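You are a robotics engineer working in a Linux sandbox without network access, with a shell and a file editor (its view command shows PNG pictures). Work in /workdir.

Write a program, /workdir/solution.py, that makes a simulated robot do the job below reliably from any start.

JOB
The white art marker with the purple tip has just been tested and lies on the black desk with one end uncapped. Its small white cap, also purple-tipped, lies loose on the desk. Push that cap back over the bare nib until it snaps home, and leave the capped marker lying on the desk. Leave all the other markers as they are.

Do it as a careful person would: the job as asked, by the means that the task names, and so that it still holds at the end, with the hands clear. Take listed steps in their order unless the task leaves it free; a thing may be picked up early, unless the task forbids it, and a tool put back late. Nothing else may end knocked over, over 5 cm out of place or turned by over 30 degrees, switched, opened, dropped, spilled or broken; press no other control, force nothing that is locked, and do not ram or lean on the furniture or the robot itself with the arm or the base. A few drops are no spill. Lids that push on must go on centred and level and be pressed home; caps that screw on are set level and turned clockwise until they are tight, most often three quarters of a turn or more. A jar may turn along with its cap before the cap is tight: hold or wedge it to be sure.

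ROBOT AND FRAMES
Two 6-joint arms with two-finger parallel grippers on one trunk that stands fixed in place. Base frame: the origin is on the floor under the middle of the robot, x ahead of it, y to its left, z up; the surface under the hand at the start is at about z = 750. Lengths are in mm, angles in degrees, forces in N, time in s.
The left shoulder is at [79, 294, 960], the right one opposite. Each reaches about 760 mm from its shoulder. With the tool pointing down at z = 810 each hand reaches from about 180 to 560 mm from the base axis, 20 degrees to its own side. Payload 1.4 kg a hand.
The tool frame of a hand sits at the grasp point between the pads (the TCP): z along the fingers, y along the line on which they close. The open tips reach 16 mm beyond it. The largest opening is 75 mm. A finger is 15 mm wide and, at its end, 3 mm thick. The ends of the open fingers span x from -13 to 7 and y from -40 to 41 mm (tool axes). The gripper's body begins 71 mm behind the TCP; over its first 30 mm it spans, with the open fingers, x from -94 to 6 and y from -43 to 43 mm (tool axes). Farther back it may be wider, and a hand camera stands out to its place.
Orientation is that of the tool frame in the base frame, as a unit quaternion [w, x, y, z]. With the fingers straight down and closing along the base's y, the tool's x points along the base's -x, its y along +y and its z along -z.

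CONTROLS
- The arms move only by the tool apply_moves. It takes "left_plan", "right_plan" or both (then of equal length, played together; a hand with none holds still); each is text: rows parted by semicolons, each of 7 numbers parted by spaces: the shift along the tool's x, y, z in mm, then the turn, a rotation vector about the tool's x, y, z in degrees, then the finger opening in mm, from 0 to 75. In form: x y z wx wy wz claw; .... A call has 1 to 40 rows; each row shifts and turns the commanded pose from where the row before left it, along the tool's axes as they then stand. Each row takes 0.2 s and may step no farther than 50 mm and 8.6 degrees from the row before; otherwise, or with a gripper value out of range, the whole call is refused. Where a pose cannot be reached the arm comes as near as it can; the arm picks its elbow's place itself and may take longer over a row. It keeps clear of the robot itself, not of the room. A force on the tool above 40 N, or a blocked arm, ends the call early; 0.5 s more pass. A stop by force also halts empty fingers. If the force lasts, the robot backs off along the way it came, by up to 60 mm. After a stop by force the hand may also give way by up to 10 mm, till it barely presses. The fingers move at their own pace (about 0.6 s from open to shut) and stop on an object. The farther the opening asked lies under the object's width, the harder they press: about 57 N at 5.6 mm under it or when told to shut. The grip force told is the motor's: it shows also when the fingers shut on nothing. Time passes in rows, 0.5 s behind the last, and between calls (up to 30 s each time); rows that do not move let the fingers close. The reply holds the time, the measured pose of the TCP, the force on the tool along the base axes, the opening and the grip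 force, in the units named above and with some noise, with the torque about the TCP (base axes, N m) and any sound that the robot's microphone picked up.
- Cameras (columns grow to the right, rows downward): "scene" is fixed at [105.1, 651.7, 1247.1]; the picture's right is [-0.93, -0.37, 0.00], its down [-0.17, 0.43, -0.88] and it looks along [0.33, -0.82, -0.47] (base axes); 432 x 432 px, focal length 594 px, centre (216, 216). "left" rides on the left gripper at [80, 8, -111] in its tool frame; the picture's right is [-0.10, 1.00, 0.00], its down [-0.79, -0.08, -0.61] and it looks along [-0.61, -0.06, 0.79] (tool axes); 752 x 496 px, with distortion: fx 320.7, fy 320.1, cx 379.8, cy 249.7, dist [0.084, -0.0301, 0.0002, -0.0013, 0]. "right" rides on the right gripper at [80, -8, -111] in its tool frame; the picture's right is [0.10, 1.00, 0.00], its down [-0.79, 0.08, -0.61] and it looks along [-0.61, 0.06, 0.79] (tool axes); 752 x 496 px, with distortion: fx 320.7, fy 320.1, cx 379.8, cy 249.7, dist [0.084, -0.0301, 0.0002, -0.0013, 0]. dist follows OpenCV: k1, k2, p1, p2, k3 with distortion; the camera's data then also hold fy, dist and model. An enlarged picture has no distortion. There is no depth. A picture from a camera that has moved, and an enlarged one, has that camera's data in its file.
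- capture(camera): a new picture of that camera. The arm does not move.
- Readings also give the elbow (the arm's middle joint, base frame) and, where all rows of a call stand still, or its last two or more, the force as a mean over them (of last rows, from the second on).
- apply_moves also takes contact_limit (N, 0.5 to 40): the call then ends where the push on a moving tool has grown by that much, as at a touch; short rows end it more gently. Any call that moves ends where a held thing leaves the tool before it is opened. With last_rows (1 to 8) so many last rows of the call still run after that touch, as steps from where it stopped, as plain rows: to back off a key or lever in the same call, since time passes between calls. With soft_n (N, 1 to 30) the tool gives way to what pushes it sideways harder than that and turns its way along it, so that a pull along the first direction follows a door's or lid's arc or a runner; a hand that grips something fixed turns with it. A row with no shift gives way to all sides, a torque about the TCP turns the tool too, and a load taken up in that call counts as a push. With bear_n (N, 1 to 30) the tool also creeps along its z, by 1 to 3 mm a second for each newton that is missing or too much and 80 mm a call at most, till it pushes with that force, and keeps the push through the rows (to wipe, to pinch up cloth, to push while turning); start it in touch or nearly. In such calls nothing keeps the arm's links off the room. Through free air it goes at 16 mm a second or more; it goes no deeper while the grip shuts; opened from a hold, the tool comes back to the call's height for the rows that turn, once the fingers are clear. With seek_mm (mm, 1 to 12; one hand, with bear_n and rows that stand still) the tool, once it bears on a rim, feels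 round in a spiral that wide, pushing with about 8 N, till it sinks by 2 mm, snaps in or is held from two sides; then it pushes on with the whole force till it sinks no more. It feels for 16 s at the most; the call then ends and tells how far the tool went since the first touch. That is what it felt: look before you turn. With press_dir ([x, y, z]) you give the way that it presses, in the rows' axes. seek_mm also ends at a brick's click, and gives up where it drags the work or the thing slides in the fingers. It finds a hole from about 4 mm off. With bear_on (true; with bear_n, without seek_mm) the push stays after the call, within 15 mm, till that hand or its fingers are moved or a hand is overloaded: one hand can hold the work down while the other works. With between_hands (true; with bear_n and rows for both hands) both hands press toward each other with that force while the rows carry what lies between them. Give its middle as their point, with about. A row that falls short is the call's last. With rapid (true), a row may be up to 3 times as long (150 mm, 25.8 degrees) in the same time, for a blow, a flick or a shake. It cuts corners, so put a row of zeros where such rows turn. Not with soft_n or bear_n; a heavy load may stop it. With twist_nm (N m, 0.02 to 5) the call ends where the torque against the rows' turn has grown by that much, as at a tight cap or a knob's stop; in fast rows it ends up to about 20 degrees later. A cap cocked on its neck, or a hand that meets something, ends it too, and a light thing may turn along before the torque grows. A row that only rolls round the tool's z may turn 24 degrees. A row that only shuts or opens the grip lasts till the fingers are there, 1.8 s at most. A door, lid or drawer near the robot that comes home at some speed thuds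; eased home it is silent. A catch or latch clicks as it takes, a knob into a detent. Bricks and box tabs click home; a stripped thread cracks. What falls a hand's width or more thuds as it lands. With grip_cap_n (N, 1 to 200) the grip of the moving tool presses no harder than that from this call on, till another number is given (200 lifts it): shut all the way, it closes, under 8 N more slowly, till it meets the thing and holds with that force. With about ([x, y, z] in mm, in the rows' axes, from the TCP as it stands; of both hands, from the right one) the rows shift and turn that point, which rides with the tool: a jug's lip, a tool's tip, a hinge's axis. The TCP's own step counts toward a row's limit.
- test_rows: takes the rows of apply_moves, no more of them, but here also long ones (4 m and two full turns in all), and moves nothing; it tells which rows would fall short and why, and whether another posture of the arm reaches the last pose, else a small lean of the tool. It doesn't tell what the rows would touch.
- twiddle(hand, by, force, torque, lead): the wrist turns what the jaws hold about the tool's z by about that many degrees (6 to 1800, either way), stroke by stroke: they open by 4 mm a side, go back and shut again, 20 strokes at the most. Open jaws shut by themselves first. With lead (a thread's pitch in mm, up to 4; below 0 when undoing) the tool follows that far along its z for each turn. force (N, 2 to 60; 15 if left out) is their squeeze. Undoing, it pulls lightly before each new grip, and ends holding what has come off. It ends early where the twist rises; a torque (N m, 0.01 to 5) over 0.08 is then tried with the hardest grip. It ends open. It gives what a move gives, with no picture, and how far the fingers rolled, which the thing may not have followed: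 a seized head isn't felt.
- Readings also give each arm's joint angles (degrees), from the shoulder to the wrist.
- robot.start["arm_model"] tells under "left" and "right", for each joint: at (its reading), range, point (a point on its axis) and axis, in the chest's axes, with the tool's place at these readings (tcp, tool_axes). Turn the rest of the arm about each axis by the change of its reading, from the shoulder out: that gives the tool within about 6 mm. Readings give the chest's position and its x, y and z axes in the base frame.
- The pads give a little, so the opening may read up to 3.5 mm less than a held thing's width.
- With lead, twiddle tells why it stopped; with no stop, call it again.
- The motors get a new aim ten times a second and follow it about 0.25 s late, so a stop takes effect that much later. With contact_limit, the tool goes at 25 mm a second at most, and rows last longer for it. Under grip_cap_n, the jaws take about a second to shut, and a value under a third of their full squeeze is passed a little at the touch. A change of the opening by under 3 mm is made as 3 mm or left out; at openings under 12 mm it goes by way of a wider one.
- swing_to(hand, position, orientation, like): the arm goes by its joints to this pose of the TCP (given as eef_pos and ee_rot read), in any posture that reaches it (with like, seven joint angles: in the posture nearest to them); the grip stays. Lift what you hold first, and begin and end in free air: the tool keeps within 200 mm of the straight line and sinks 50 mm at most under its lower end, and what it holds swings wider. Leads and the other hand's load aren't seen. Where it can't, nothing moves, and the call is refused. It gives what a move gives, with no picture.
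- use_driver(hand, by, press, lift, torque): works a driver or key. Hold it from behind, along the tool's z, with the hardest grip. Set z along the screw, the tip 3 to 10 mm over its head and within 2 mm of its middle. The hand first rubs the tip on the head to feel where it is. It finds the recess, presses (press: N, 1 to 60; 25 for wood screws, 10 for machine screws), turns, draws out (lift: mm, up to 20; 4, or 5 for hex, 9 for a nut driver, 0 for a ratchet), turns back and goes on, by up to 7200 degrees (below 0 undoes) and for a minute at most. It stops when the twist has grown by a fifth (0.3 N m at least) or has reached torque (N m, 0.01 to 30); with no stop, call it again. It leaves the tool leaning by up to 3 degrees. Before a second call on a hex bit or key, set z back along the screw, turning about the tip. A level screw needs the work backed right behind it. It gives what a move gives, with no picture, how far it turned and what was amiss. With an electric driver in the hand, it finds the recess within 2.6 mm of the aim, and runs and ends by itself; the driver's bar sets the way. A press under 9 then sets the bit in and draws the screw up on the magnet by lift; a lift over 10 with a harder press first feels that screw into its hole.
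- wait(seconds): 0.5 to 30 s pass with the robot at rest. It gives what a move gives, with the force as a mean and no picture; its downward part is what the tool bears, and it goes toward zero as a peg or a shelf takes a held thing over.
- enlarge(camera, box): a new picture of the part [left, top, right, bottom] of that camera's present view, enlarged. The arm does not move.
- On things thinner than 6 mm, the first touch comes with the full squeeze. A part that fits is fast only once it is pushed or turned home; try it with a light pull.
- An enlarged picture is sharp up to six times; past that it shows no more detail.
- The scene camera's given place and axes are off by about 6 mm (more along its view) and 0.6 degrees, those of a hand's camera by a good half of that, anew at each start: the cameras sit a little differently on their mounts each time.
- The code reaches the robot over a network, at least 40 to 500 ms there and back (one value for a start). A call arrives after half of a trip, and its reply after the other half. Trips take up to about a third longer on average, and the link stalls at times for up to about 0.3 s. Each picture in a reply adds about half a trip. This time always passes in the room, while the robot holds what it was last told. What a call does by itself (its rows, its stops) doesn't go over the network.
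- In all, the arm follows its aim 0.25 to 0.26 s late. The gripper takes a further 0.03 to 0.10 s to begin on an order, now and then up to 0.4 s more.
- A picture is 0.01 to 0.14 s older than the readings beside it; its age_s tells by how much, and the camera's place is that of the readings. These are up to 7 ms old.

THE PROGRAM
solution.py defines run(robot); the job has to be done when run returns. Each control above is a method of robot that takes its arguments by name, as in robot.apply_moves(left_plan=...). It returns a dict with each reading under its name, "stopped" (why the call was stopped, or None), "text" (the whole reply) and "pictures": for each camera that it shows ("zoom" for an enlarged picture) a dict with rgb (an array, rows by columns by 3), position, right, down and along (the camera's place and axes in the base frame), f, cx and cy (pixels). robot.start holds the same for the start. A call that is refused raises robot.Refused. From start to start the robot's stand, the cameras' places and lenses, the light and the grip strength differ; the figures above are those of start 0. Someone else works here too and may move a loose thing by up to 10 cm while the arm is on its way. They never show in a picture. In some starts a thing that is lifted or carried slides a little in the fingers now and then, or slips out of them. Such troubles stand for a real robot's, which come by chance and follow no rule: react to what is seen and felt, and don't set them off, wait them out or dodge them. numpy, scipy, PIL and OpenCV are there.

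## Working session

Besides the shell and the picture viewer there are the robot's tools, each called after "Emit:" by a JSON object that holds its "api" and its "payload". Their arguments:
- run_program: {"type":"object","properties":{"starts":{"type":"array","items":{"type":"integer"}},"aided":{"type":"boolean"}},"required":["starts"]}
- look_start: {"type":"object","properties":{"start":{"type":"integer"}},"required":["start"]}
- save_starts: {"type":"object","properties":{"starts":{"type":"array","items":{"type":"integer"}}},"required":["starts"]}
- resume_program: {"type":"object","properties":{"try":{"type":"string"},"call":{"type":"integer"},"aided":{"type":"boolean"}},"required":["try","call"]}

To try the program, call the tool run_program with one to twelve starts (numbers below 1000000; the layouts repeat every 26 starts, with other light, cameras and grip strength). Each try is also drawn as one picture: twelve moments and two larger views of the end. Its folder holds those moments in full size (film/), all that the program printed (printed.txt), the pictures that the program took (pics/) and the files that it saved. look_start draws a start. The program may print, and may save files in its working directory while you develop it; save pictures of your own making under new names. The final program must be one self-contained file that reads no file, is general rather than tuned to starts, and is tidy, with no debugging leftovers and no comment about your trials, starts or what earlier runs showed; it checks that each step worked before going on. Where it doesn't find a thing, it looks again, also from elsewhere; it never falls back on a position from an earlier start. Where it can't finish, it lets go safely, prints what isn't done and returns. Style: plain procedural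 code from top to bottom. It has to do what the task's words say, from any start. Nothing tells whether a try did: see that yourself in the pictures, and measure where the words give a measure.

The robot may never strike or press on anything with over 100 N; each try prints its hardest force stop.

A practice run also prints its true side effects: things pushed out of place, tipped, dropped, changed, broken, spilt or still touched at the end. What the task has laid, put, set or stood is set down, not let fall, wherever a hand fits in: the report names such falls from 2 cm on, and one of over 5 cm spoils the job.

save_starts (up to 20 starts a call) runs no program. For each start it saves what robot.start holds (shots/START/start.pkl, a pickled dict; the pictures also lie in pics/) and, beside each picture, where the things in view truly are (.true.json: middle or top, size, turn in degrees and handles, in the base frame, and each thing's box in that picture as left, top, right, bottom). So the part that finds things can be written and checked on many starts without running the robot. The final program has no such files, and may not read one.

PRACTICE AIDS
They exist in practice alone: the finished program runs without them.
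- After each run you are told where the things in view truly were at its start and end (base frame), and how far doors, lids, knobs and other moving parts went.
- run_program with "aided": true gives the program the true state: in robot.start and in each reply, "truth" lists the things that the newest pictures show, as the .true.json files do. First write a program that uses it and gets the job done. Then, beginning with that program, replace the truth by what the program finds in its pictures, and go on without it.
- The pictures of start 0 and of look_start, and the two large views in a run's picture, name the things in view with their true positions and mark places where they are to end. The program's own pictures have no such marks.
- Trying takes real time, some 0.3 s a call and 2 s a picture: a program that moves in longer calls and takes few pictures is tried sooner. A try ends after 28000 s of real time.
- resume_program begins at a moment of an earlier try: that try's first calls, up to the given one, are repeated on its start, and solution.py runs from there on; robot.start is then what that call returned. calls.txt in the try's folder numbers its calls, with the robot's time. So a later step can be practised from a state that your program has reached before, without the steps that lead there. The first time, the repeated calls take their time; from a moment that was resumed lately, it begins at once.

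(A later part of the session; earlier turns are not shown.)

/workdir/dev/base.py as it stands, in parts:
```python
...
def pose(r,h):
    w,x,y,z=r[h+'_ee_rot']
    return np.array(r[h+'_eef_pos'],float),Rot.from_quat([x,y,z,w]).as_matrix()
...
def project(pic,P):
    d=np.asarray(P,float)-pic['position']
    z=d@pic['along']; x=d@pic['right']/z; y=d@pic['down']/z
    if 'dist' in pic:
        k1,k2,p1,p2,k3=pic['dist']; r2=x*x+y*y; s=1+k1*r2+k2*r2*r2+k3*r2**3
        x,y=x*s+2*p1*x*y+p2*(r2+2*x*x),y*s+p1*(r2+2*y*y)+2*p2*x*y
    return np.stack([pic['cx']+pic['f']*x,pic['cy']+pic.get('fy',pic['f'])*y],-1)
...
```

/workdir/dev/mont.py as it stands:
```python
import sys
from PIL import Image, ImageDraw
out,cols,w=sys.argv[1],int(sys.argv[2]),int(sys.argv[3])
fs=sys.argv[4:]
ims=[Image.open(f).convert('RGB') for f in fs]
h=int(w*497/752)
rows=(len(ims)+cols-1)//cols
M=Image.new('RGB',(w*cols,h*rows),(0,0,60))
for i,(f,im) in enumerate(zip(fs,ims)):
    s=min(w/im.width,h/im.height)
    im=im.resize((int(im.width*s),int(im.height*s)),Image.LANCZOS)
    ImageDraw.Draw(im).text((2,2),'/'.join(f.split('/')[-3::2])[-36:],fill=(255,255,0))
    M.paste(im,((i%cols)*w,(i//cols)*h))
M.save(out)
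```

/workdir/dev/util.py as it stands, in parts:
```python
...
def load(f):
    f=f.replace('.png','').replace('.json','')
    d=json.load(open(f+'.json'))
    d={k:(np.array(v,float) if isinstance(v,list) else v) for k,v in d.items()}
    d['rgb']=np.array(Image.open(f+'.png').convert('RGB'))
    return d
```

Emit:
{"api": "run_program", "payload": {"starts": [0,14,17]}}

```text
start 0: the program ran to its end; ended at 23 s after 14 calls; force stops 0; side effects: none; picture: runs/006_start0/film.png
truly, at the start (base frame, mm): purple-tipped art marker middle [350.0, 130.0, 757.0], turned -90.0 degrees; chisel end cap middle [290.0, 130.0, 757.0], turned 90.0 degrees; fine end cap middle [330.0, 10.0, 765.0], turned -90.0 degrees; spare paper sheet middle [525.0, -150.0, 750.0], its own corners [[423.0, 0.0, 750.0], [418.0, -297.0, 750.0], [628.0, -301.0, 750.0], [633.0, -4.0, 750.0]], 100% lying open; paper sheet middle [528.0, -148.0, 750.0], its own corners [[423.0, 0.0, 750.0], [424.0, -297.0, 752.0], [633.0, -296.0, 752.0], [633.0, 1.0, 750.0]], 100% lying open; chisel end cap middle [649.0, -6.0, 757.0], turned 94.0 degrees; chisel end cap middle [650.0, -38.0, 757.0], turned 94.0 degrees; chisel end cap middle [650.0, -54.0, 757.0], turned 94.0 degrees; chisel end cap middle [650.0, -70.0, 757.0], turned 94.0 degrees; chisel end cap middle [651.0, -86.0, 757.0], turned 93.0 degrees; black-capped Inkwold whiteboard marker middle [696.0, 33.0, 758.0], turned -86.0 degrees; chisel end cap middle [651.0, -102.0, 757.0], turned 92.0 degrees; chisel end cap middle [651.0, -118.0, 757.0], turned 92.0 degrees; chisel end cap middle [654.0, -134.0, 757.0], turned 92.0 degrees; navy-capped Dolmiska whiteboard marker middle [698.0, 15.0, 758.0], turned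 -86.0 degrees; chisel end cap middle [651.0, -150.0, 757.0], turned 92.0 degrees
truly, at the end (base frame, mm): purple-tipped art marker middle [350.0, 130.0, 757.0], turned -90.0 degrees; fine end cap middle [330.0, 10.0, 765.0], turned -90.0 degrees; chisel end cap middle [290.0, 130.0, 757.0], turned 90.0 degrees; spare paper sheet middle [525.0, -150.0, 750.0], its own corners [[423.0, 0.0, 750.0], [418.0, -297.0, 750.0], [628.0, -301.0, 750.0], [633.0, -4.0, 750.0]], 100% lying open; paper sheet middle [528.0, -148.0, 750.0], its own corners [[423.0, 0.0, 750.0], [424.0, -297.0, 752.0], [633.0, -296.0, 752.0], [633.0, 1.0, 750.0]], 100% lying open; chisel end cap middle [650.0, -70.0, 757.0], turned 94.0 degrees; chisel end cap middle [650.0, -54.0, 757.0], turned 94.0 degrees; chisel end cap middle [651.0, -86.0, 757.0], turned 93.0 degrees; chisel end cap middle [650.0, -38.0, 757.0], turned 94.0 degrees; chisel end cap middle [651.0, -102.0, 757.0], turned 92.0 degrees; chisel end cap middle [651.0, -118.0, 757.0], turned 92.0 degrees; chisel end cap middle [649.0, -6.0, 757.0], turned 94.0 degrees; chisel end cap middle [654.0, -134.0, 757.0], turned 92.0 degrees; chisel end cap middle [651.0, -150.0, 757.0], turned 92.0 degrees; chisel end cap middle [653.0, -166.0, 757.0], turned 92.0 degrees; chisel end cap middle [652.0, -182.0, 757.0], turned 91.0 degrees

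start 14: the program ran to its end; ended at 17 s after 10 calls; force stops 0; side effects: none; picture: runs/006_start14/film.png
truly, at the start (base frame, mm): purple-tipped art marker middle [350.0, 80.0, 757.0], turned -90.0 degrees; fine end cap middle [330.0, -40.0, 765.0], turned -90.0 degrees; spare paper sheet middle [525.0, -201.0, 750.0], its own corners [[423.0, -50.0, 750.0], [418.0, -347.0, 750.0], [628.0, -351.0, 750.0], [633.0, -54.0, 750.0]], 100% lying open; paper sheet middle [528.0, -198.0, 750.0], its own corners [[423.0, -50.0, 750.0], [423.0, -347.0, 752.0], [633.0, -346.0, 752.0], [633.0, -49.0, 750.0]], 100% lying open; chisel end cap middle [290.0, 80.0, 757.0], turned 90.0 degrees; chisel end cap middle [651.0, -168.0, 757.0], turned 92.0 degrees; chisel end cap middle [651.0, -152.0, 757.0], turned 92.0 degrees; chisel end cap middle [651.0, -200.0, 757.0], turned 92.0 degrees; chisel end cap middle [651.0, -136.0, 757.0], turned 93.0 degrees; chisel end cap middle [654.0, -184.0, 757.0], turned 92.0 degrees; chisel end cap middle [652.0, -216.0, 757.0], turned 92.0 degrees; chisel end cap middle [650.0, -120.0, 757.0], turned 94.0 degrees; chisel end cap middle [652.0, -232.0, 757.0], turned 91.0 degrees; chisel end cap middle [650.0, -104.0, 757.0], turned 94.0 degrees; chisel end cap middle [651.0, -248.0, 757.0], turned 91.0 degrees; chisel end cap middle [650.0, -88.0, 757.0], turned 94.0 degrees
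truly, at the end (base frame, mm): purple-tipped art marker middle [350.0, 80.0, 757.0], turned -90.0 degrees; spare paper sheet middle [525.0, -201.0, 750.0], its own corners [[423.0, -50.0, 750.0], [418.0, -347.0, 750.0], [628.0, -351.0, 750.0], [633.0, -54.0, 750.0]], 100% lying open; paper sheet middle [528.0, -198.0, 750.0], its own corners [[423.0, -50.0, 750.0], [423.0, -347.0, 752.0], [633.0, -346.0, 752.0], [633.0, -49.0, 750.0]], 100% lying open; chisel end cap middle [652.0, -232.0, 757.0], turned 91.0 degrees; chisel end cap middle [651.0, -248.0, 757.0], turned 91.0 degrees; chisel end cap middle [652.0, -216.0, 757.0], turned 92.0 degrees; chisel end cap middle [651.0, -200.0, 757.0], turned 92.0 degrees; chisel end cap middle [650.0, -264.0, 757.0], turned 91.0 degrees; chisel end cap middle [650.0, -280.0, 757.0], turned 91.0 degrees; chisel end cap middle [654.0, -184.0, 757.0], turned 92.0 degrees; chisel end cap middle [651.0, -168.0, 757.0], turned 92.0 degrees; chisel end cap middle [650.0, -296.0, 757.0], turned 91.0 degrees; chisel end cap middle [651.0, -152.0, 757.0], turned 92.0 degrees; fine end cap middle [330.0, -40.0, 765.0], turned -90.0 degrees; front pen pot middle [530.0, -478.0, 807.0], turned -55.0 degrees; chisel end cap middle [290.0, 80.0, 757.0], turned 90.0 degrees

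start 17: the program ran to its end; ended at 16 s after 10 calls; force stops 0; side effects: none; picture: runs/006_start17/film.png
truly, at the start (base frame, mm): purple-tipped art marker middle [400.0, 80.0, 757.0], turned -90.0 degrees; chisel end cap middle [340.0, 80.0, 757.0], turned 90.0 degrees; fine end cap middle [380.0, -40.0, 765.0], turned -90.0 degrees; spare paper sheet middle [575.0, -201.0, 750.0], its own corners [[473.0, -50.0, 750.0], [468.0, -347.0, 750.0], [678.0, -351.0, 750.0], [683.0, -54.0, 750.0]], 100% lying open; paper sheet middle [578.0, -198.0, 750.0], its own corners [[473.0, -50.0, 750.0], [473.0, -347.0, 752.0], [683.0, -346.0, 752.0], [683.0, -49.0, 750.0]], 100% lying open
truly, at the end (base frame, mm): purple-tipped art marker middle [400.0, 80.0, 757.0], turned -90.0 degrees; spare paper sheet middle [575.0, -201.0, 750.0], its own corners [[473.0, -50.0, 750.0], [468.0, -347.0, 750.0], [678.0, -351.0, 750.0], [683.0, -54.0, 750.0]], 100% lying open; paper sheet middle [578.0, -198.0, 750.0], its own corners [[473.0, -50.0, 750.0], [473.0, -347.0, 752.0], [683.0, -346.0, 752.0], [683.0, -49.0, 750.0]], 100% lying open; chisel end cap middle [340.0, 80.0, 757.0], turned 90.0 degrees; fine end cap middle [380.0, -40.0, 765.0], turned -90.0 degrees; chisel end cap middle [701.0, -248.0, 757.0], turned 91.0 degrees; chisel end cap middle [702.0, -232.0, 757.0], turned 91.0 degrees; chisel end cap middle [702.0, -216.0, 757.0], turned 92.0 degrees; chisel end cap middle [700.0, -264.0, 757.0], turned 91.0 degrees; chisel end cap middle [701.0, -200.0, 757.0], turned 92.0 degrees; chisel end cap middle [700.0, -280.0, 757.0], turned 91.0 degrees; chisel end cap middle [704.0, -184.0, 757.0], turned 92.0 degrees; chisel end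 cap middle [701.0, -168.0, 757.0], turned 92.0 degrees; chisel end cap middle [700.0, -296.0, 757.0], turned 91.0 degrees; chisel end cap middle [701.0, -152.0, 757.0], turned 92.0 degrees; front pen pot middle [580.0, -478.0, 807.0], turned -55.0 degrees
```

```bash
cd /workdir/runs; python3 /workdir/dev/mont.py /tmp/a.png 4 380 $(ls 006_start{0,14,17}/pics/*zoom.png); cp $(ls 006_start0/pics/*zoom.png | tail -1) /tmp/b.png
```

```text
(no output)
```

View /tmp/a.png

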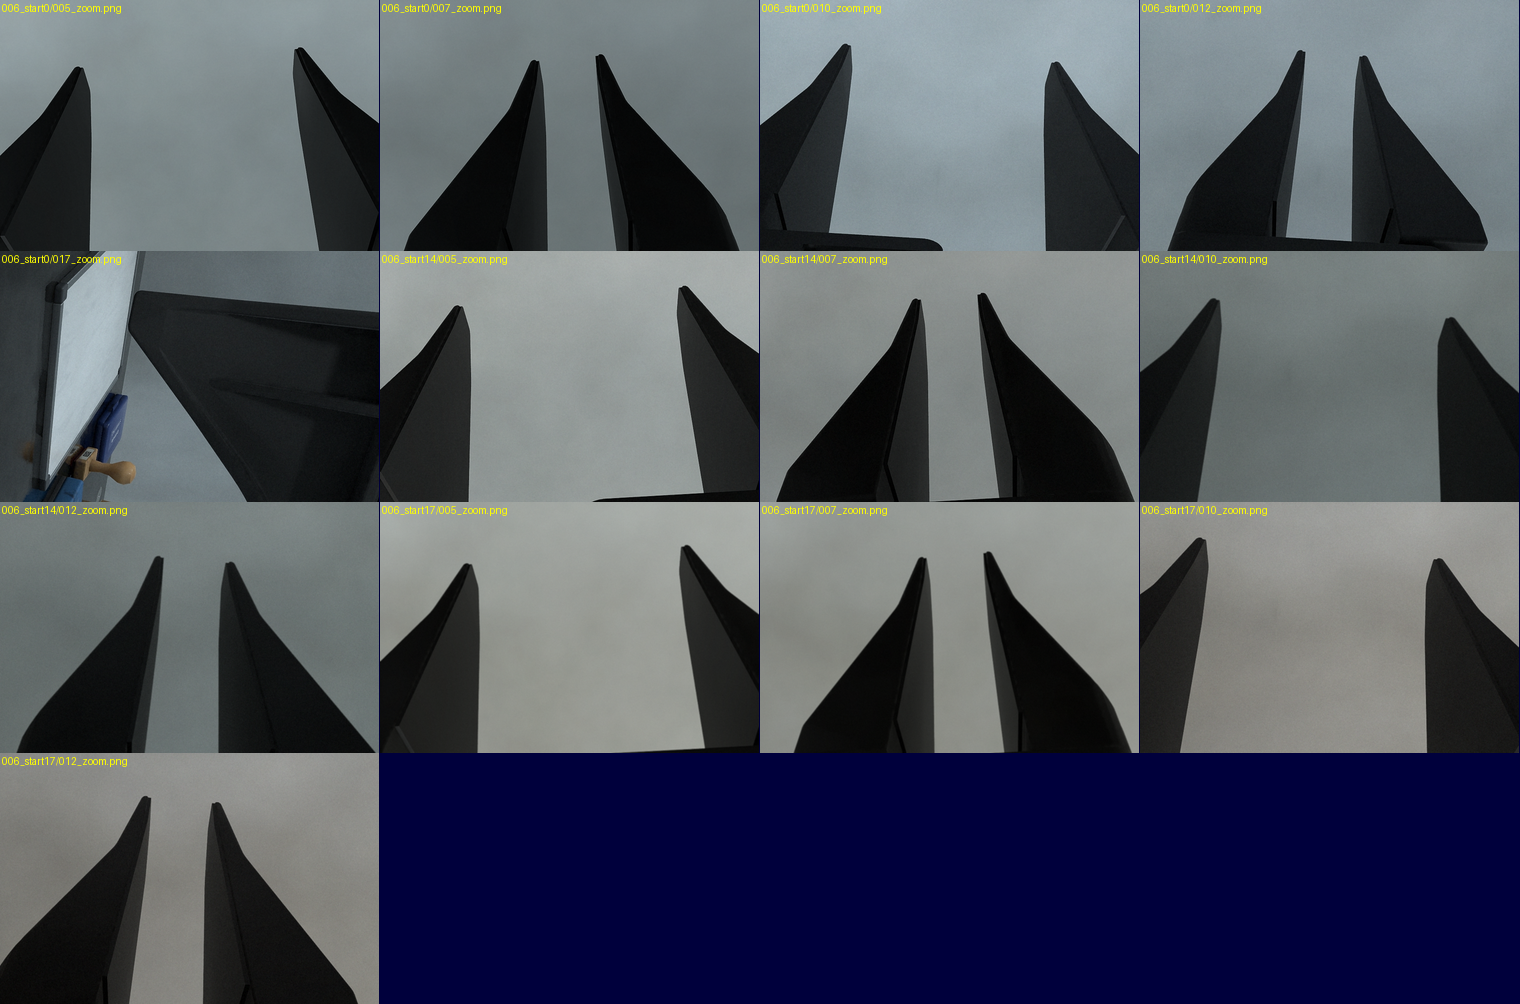

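```bash
cd /workdir; cat > /tmp/t.py <<'E'
import sys; sys.path.insert(0,'dev')
from base import *; from util import *
from scipy.optimize import least_squares
def apex(pic):
    g=cv2.GaussianBlur(pic['rgb'].astype(np.float32).mean(2),(0,0),1.0)
    thr,_=cv2.threshold(g.astype(np.uint8),0,255,cv2.THRESH_OTSU)
    n,lab,st,_=cv2.connectedComponentsWithStats((g[:350]<thr).astype(np.uint8))
    out=[]
    for i in sorted(np.argsort(-st[1:,4])[:2]+1,key=lambda i:st[i,0]):
        ys,xs=np.nonzero(lab==i); k=ys<ys.min()+6
        out.append([xs[k].mean()+.5,ys[k].mean()+.5-3])
    return np.array(out)
for s in (0,14,17):
    log=pickle.load(open(f'runs/006_start{s}/log.pkl','rb'))
    for h in ('left','right'):
        L=[(r[h+'_opening'],r) for hh,o,r in log if hh==h]
        def res(x):
            e=[]
            for o,r in L:
                p,R=pose(r,h); pic=r['pictures']['zoom']
                for sy,a in zip((-1,1),r['ap']):
                    e+=list(project(pic,p+R@(x[:3]+[0,sy*(o/2+x[3]),0]))-a)
            return e
        for o,r in L: r['ap']=apex(r['pictures']['zoom'])
        f=least_squares(res,[0,0,16,1.])
        p,R=pose(L[0][1],h); pic=L[0][1]['pictures']['zoom']
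        print(s,h,[o for o,r in L],f.x,np.round(f.fun,1),'cam',R.T@(pic['position']-p), 'cam-tip',R.T@(pic['position']-p)-f.x[:3])
E
python3 /tmp/t.py
```

```text
Traceback (most recent call last):
  File "/tmp/t.py", line 16, in <module>
    L=[(r[h+'_opening'],r) for hh,o,r in log if hh==h]
        ~^^^^^^^^^^^^^^
KeyError: 'left_opening'
```

```bash
cd /workdir; python3 -c "
import pickle
log=pickle.load(open('runs/006_start0/log.pkl','rb'))
print({k:v for k,v in log[0][2].items() if k!='pictures'}); print({k:v for k,v in log[0][2]['pictures']['zoom'].items() if k!='rgb'})"
sed -i "s/L=\[(r\[h+'_opening'\],r) for/L=[(o,r) for/; s/p,R=pose(r,h); pic=r\['pictures'\]\['zoom'\]/pic=r['pictures']['zoom']; p,R=tool(pic,h,s)/; s/p,R=pose(L\[0\]\[1\],h); pic=L\[0\]\[1\]\['pictures'\]\['zoom'\]/pic=L[0][1]['pictures']['zoom']; p,R=tool(pic,h,s)/" /tmp/t.py
sed -i "s/^for s in (0,14,17):/def tool(pic,h,s):\n    d=pickle.load(open(f'shots\/{s}\/start.pkl','rb')); p0,R0=pose(d,h); q=d['pictures'][h]\n    A=lambda q:np.c_[q['right'],q['down'],q['along']]\n    R=A(pic)@A(q).T@R0\n    return pic['position']-R@R0.T@(q['position']-p0),R\nfor s in (0,14,17):/" /tmp/t.py; python3 /tmp/t.py
```

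```text
{'stopped': None, 'text': '2.53 times; it has an f, cx and cy of its own', '2.53 times; it has an f, cx and cy of its own': ''}
{'position': array([336.2, 236.8, 906.5]), 'right': array([0.048 , 0.9953, 0.0835]), 'down': array([-0.2248, -0.0706,  0.9718]), 'along': array([ 0.9732, -0.0654,  0.2204]), 'f': 810.3, 'cx': 374.7, 'cy': 200.7, 'age_s': 0.039}
0 left [75, 20] [ 5.26 -0.45 12.24  1.6 ] [-0.1 -0.5  0.   0.4  0.  -0.3  0.1  0.4] cam [  80.39    7.6  -110.78] cam-tip [  75.13    8.06 -123.02]
0 right [75, 20] [ 3.76  1.22 19.81  1.71] [-0.1  0.1 -0.  -0.2  0.   0.3  0.1 -0.2] cam [  82.01   -7.88 -111.07] cam-tip [  78.25   -9.09 -130.87]
14 left [75, 20] [10.91  1.35 11.18  1.31] [ 0.  -0.5  0.1  0.3 -0.1  0.1 -0.1  0.1] cam [  80.85    7.96 -110.73] cam-tip [  69.94    6.62 -121.91]
14 right [75, 20] [9.62 2.06 5.23 1.94] [ 0.2 -0.8  0.1  1.  -0.1 -0.1 -0.1 -0.1] cam [  80.42   -7.19 -110.76] cam-tip [  70.79   -9.25 -115.99]
17 left [75, 20] [ 5.02  2.77 15.6   1.81] [-0.1 -0.1 -0.1  0.1  0.1 -0.1  0.1  0.1] cam [  80.3     7.87 -110.81] cam-tip [  75.28    5.1  -126.41]
17 right [75, 20] [13.28 -5.19  5.48  1.58] [ 0.1  0.6  0.1 -0.5 -0.1  0.3 -0.1 -0.5] cam [  80.57   -9.27 -110.81] cam-tip [  67.29   -4.08 -116.29]
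```

```bash
cd /workdir; cat > /tmp/cfg.py <<'E'
import sys; sys.path.insert(0,'dev')
from base import *; from kin import *
import itertools
am=pickle.load(open('shots/0/start.pkl','rb'))['arm_model']
K={h:Kin(am[h]) for h in am}
def aik(h,p,R):
    sg=1 if h=='right' else -1
    W=p+R@np.array([-44,0,-166.4]); S=np.array([60,-300*sg,960.])
    yaw=np.arctan2(W[1]-S[1],W[0]-S[0]); f=np.array([np.cos(yaw),np.sin(yaw),0]); n=np.array([-f[1],f[0],0])
    z=R[:,2]; s5=np.arcsin(z@n); zp=z-(z@n)*n; zp/=np.linalg.norm(zp)
    pitch=np.arctan2(-zp[2],zp@f)
    E=W-74*zp-S-20*f; r=np.hypot(E@f,E[2]); L1,L2=264,252.2
    c=(L1**2+L2**2-r*r)/(2*L1*L2)
    if abs(c)>1: return None
    el=np.arccos(c); a1=np.arctan2(E[2],E@f)+np.arccos((L1**2+r*r-L2**2)/(2*L1*r))
    q2=90-np.degrees(a1); q3=180-np.degrees(el)+13.75; q4=np.degrees(pitch)-q2-q3+90
    x0=np.cross(n,zp); x0*=1; 
    ref=np.cross(n,zp)
    q6=np.degrees(np.arctan2(np.cross(ref,R[:,0])@z,ref@R[:,0]))
    return np.array([sg*np.degrees(yaw),q2,q3,q4,90-sg*np.degrees(s5),sg*q6])
for h in K:
    for q in (K[h].at,K[h].at+[10,10,5,-30,25,40]):
        p,R,J=K[h].fk(q); print(q,aik(h,p,R))
E
python3 /tmp/cfg.py
```

```text
[16.43 14.15 98.43 67.29 89.83 16.34] [16.43 14.16 98.37 67.33 89.82 16.34]
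[ 26.43  24.15 103.43  37.29 114.83  56.34] [ 26.44  24.14 103.39  37.33 114.83  56.35]
[46.55 21.88 78.58 78.86 90.22 46.51] [46.56 21.89 78.54 78.89 90.22 46.51]
[ 56.55  31.88  83.58  48.86 115.22  86.51] [ 56.56  31.89  83.54  48.88 115.22  86.51]
```

```bash
cd /workdir; cat >> /tmp/cfg.py <<'E'
LO=np.array([-148,-88,2,-88,2,-118.]);HI=np.array([173,118,175,88,178,118.])
def frame(d,c,a):
    a=np.radians(a); dt=np.array([np.sin(a),0,np.cos(a)]); ct=np.array([np.cos(a),0,-np.sin(a)])
    return np.c_[d,c,np.cross(d,c)]@np.c_[dt,ct,np.cross(dt,ct)].T
BOX=np.array([[x,y,z] for x in (-94,6) for y in (-50,50) for z in (-71,-101)]+[[100,y,z] for y in(-25,25) for z in (-100,-135)]+[[-44+45*np.cos(t),55*np.sin(t),z] for t in np.arange(0,6.2,.78) for z in (-150,-240)])
def check(J,psi,phi,gl,gr,b,a):
    psi,phi,gl,gr=np.radians([psi,phi,gl,gr])
    u=np.array([np.cos(phi)*np.cos(psi),np.cos(phi)*np.sin(psi),np.sin(phi)])
    side=np.cross([0,0,1],u); side/=np.linalg.norm(side); up=np.cross(u,side)
    out=[]
    for h,d,g,an,s in (('left',u,gl,b,35),('right',-u,gr,a,30)):
        c=up*np.cos(g)+side*np.sin(g); R=frame(d,c,an); p=J-d*s-R@[0,0,8]
        q=aik(h,p,R)
        if q is None: return None
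        cam=p+R@[80,0,-111]; v=J-cam
        out.append((np.minimum(q-LO,HI-q).min(),(p+BOX@R.T)[:,2].min()-750,np.degrees(np.arcsin(-v[2]/np.linalg.norm(v))),q))
    return out,J[2]-128*u[2]-757
for b,a in ((90,22),(70,22),(90,65),(90,90)):
    res=[]
    for x,y,psi,phi,gl,sep in itertools.product((300,360),(0,60),(-110,-125,-140,-155),(0,10,20,30),(-45,-30,-15,0,15,30,45),(-75,75)):
        for z in (790,805,820,835,850):
            o=check(np.array([x,y,z],float),psi,phi,gl,gl+sep,b,a)
            if o is None: break
            (L,Rr),rear=o
            if min(L[0],Rr[0])<15 or min(L[2],Rr[2])<20: continue
            if min(L[1],Rr[1])>20 and rear>10:
                res.append((z,-min(L[0],Rr[0]),x,y,psi,phi,gl,gl+sep,L,Rr)); break
    print('b,a',b,a,len(res))
    res.sort(key=lambda r:r[0]+r[1]*1.5)
    for r in res[:7]: print(r[0],r[2:8],'L',np.round(r[8][:3]),np.round(r[8][3]),'R',np.round(r[9][:3]),np.round(r[9][3]))
E
python3 /tmp/cfg.py | tail -n +5
```

```text
b,a 90 22 21
820 (300, 60, -155, 20, -15, 60) L [47. 85. 76.] [ 23.  35. 106.  41.  65.  50.] R [21. 50. 35.] [ 74.  30. 151. -59. 113. -97.]
820 (300, 60, -155, 20, 0, 75) L [ 28. 100.  89.] [27. 43. 90. 60. 74. 50.] R [19. 58. 24.] [ 74.  34. 152. -69. 113. -85.]
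820 (360, 60, -110, 20, 0, -75) L [ 30. 100.  89.] [ 18.  33. 108.  40.  70.  88.] R [18. 58. 24.] [ 41.  35. 149. -70.  85.  94.]
835 (360, 60, -110, 30, 0, -75) L [34. 89. 81.] [ 15.  35. 107.  41.  60.  84.] R [ 27. 100.  30.] [ 43.  21. 144. -42.  89.  91.]
820 (360, 60, -140, 20, 0, 75) L [ 27. 100.  89.] [21. 48. 81. 61. 73. 59.] R [17. 58. 24.] [  52.   35.  151.  -71.   80. -101.]
820 (360, 60, -155, 20, 0, 75) L [ 17. 100.  89.] [24. 56. 67. 71. 75. 47.] R [20. 58. 24.] [ 62.  35. 147. -68. 103. -90.]
820 (360, 0, -110, 20, 15, -60) L [23. 85. 76.] [26. 50. 79. 65. 69. 91.] R [16. 50. 35.] [ 31.  29. 156. -65.  75. 102.]
b,a 70 22 12
820 (300, 60, -155, 20, -15, 60) L [26. 45. 65.] [19. 52. 88. 62. 52. 36.] R [21. 50. 35.] [ 74.  30. 151. -59. 113. -97.]
820 (360, 60, -110, 20, 0, -75) L [39. 58. 70.] [ 11.  41. 106.  40.  51.  79.] R [18. 58. 24.] [ 41.  35. 149. -70.  85.  94.]
835 (360, 60, -110, 30, 0, -75) L [39. 46. 60.] [  9.  45. 103.  44.  41.  74.] R [ 27. 100.  30.] [ 43.  21. 144. -42.  89.  91.]
820 (360, 0, -110, 20, 15, -60) L [26. 45. 65.] [20. 54. 82. 62. 51. 84.] R [16. 50. 35.] [ 31.  29. 156. -65.  75. 102.]
835 (360, 0, -110, 30, 0, -75) L [31. 46. 60.] [ 18.  45. 103.  34.  40.  87.] R [ 22. 100.  30.] [ 33.  16. 153. -45.  81.  85.]
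835 (300, 60, -110, 30, 0, -75) L [39. 46. 60.] [ 11.  36. 121.  33.  41.  76.] R [ 21. 100.  30.] [ 52.  15. 154. -46.  96.  96.]
835 (360, 0, -110, 30, 15, -60) L [23. 34. 57.] [19. 58. 80. 65. 42. 77.] R [20. 92. 41.] [ 33.  14. 151. -35.  80.  98.]
b,a 90 65 0
b,a 90 90 0
```

```bash
cd /workdir; python3 - <<'E'
src=open('/tmp/cfg.py').read().split('for b,a in ((90,22)')[0]
open('/tmp/cfg0.py','w').write(src.replace("print(q,aik(h,p,R))","pass"))
E
cat /tmp/cfg0.py > /tmp/cfg2.py; cat >> /tmp/cfg2.py <<'E'
rng=np.random.default_rng(0)
def score(v,b,a):
    x,y,z,psi,phi,gl,sep=v
    o=check(np.array([x,y,z]),psi,phi,gl,gl+sep,b,a)
    if o is None: return -999,None
    (L,R),rear=o
    return min(L[0],R[0],30)-3*max(0,28-min(L[2],R[2]))-2*max(0,22-min(L[1],R[1]))-2*max(0,10-rear)-.35*(z-790),o
lo=np.array([280,-20,780,-180,-10,-90,65]);hi=np.array([400,160,900,-60,60,90,100])
for b,a in ((90,22),(90,35),(90,65),(90,90),(90,-90),(-90,22),(-90,65)):
  for sg in (1,-1):
    best=(-1e9,None,None)
    for k in range(2500):
        v=rng.uniform(lo,hi) if k<1200 else np.clip(np.abs(best[1])*np.r_[np.sign(best[1][:6]),1]+rng.normal(size=7)*(hi-lo)*.04,lo,hi)
        v[6]*=sg
        s,o=score(v,b,a)
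        if s>best[0]: best=(s,v,o)
    s,v,((L,R),rear)=best
    print(b,a,'%.0f'%s,np.round(v),'L',np.round(L[:3]),np.round(L[3]),'R',np.round(R[:3]),np.round(R[3]))
E
python3 /tmp/cfg2.py
```

```text
90 22 26 [ 280.  146.  802. -179.   16.  -18.   84.] L [42. 74. 72.] [ 16.  35. 108.  46.  68.  18.] R [33. 23. 28.] [ 87.  51. 108. -24. 145. -68.]
90 22 22 [362. 152. 811. -88.  20.  21. -91.] L [29. 69. 70.] [  3.  40. 102.  59.  70.  87.] R [30. 46. 28.] [ 42.  44. 122. -47.  66.  88.]
90 35 28 [ 325.  117.  796. -180.   13.  -32.   86.] L [47. 56. 58.] [ 13.  42. 101.  41.  56.  16.] R [32. 23. 38.] [ 78.  44. 123. -36. 127. -86.]
90 35 20 [361. 155. 809. -83.  18.  25. -92.] L [27. 68. 67.] [  2.  40. 103.  60.  70.  91.] R [27. 50. 28.] [ 45.  43. 124. -49.  77.  91.]
90 65 29 [ 280.  160.  788. -180.    9.  -36.   96.] L [51. 51. 54.] [  7.  33. 120.  31.  53.   8.] R [29. 34. 30.] [ 75.  43. 131. -53.  98. -89.]
90 65 16 [301. 142. 787. -60.   9.  54. -89.] L [15. 23. 36.] [  1.  50. 107.  71.  60. 103.] R [15. 58. 55.] [ 51.  35. 119. -10.  84. 103.]
90 90 9 [ 362.  -16.  780. -107.  -10.  -19.   68.] L [ 5. 92. 54.] [ 44.  30. 113.  23. 107. 113.] R [ 5. 23. 42.] [ 21.  65.  70.  83.  56. 112.]
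90 90 4 [340.  32. 808. -62.  17.  55. -74.] L [10. 23. 38.] [ 17.  56.  91.  74.  46. 108.] R [ 11. 122.  46.] [ 50.  28. 107.  33. 112. 107.]
90 -90 29 [344. 155. 781. -98.   6.  23. 100.] L [27. 71. 64.] [ 9. 42. 99. 61. 84. 89.] R [31. 25. 28.] [ 74.  73.  51.  49. 147. -15.]
90 -90 34 [ 318.    8.  780. -163.    3.  -42.  -91.] L [48. 49. 45.] [ 27.  34. 127. -11.  59.  53.] R [43. 45. 32.] [ 32.  39. 114.  14.  45.  21.]
-90 22 -172 [ 400.   59.  857. -180.   27.   90.   74.] L [ -9.  23. -18.] [ 11.  55. 132. -97.  11. -63.] R [ 26.  29. -18.] [ 68.  39. 126. -62. 151.  -4.]
-90 22 -107 [ 352.   25.  867. -180.  -10.   90.  -69.] L [-17.  58.   7.] [  20.   53.  142. -105.   20. -100.] R [-17.  23.  34.] [  75.   49.  136.  -68.  155. -135.]
-90 65 -235 [400.  60. 900. -79.  58.  90.  99.] L [ -4.  22. -36.] [ 59.  43. 139. -92. 159. -32.] R [ -4.  59. -28.] [ 25.  44. 122. -92.  23.  20.]
-90 65 -74 [400. -20. 832. -72. -10.  90. -88.] L [ 4. 22.  7.] [  65.   66.  108.  -84.  173. -100.] R [29. 86. 77.] [17. 43. 92. 46. 55. 89.]
```

```bash
cd /workdir; cat > /tmp/t.py <<'E'
import sys; sys.path.insert(0,'dev')
from base import *; from util import *
T=[]
for s in (1,10,12,24,8,3):
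    pic=load(f'shots/{s}/pics/000_scene'); im=pic['rgb'].copy()
    im=np.clip(255*(im/255.)**.6,0,255).astype(np.uint8)
    for x,z,c in ((130,893,(255,0,0)),(130,850,(0,255,0)),(200,750,(0,128,255))):
        for y in range(-400,401,20):
            u=project(pic,[x,y,z]); cv2.circle(im,(int(u[0]),int(u[1])),1,c,-1)
    T.append(im)
Image.fromarray(np.vstack([np.hstack(T[:3]),np.hstack(T[3:])])).save('/tmp/a.png')
E
python3 /tmp/t.py
```

```text
(no output)
```

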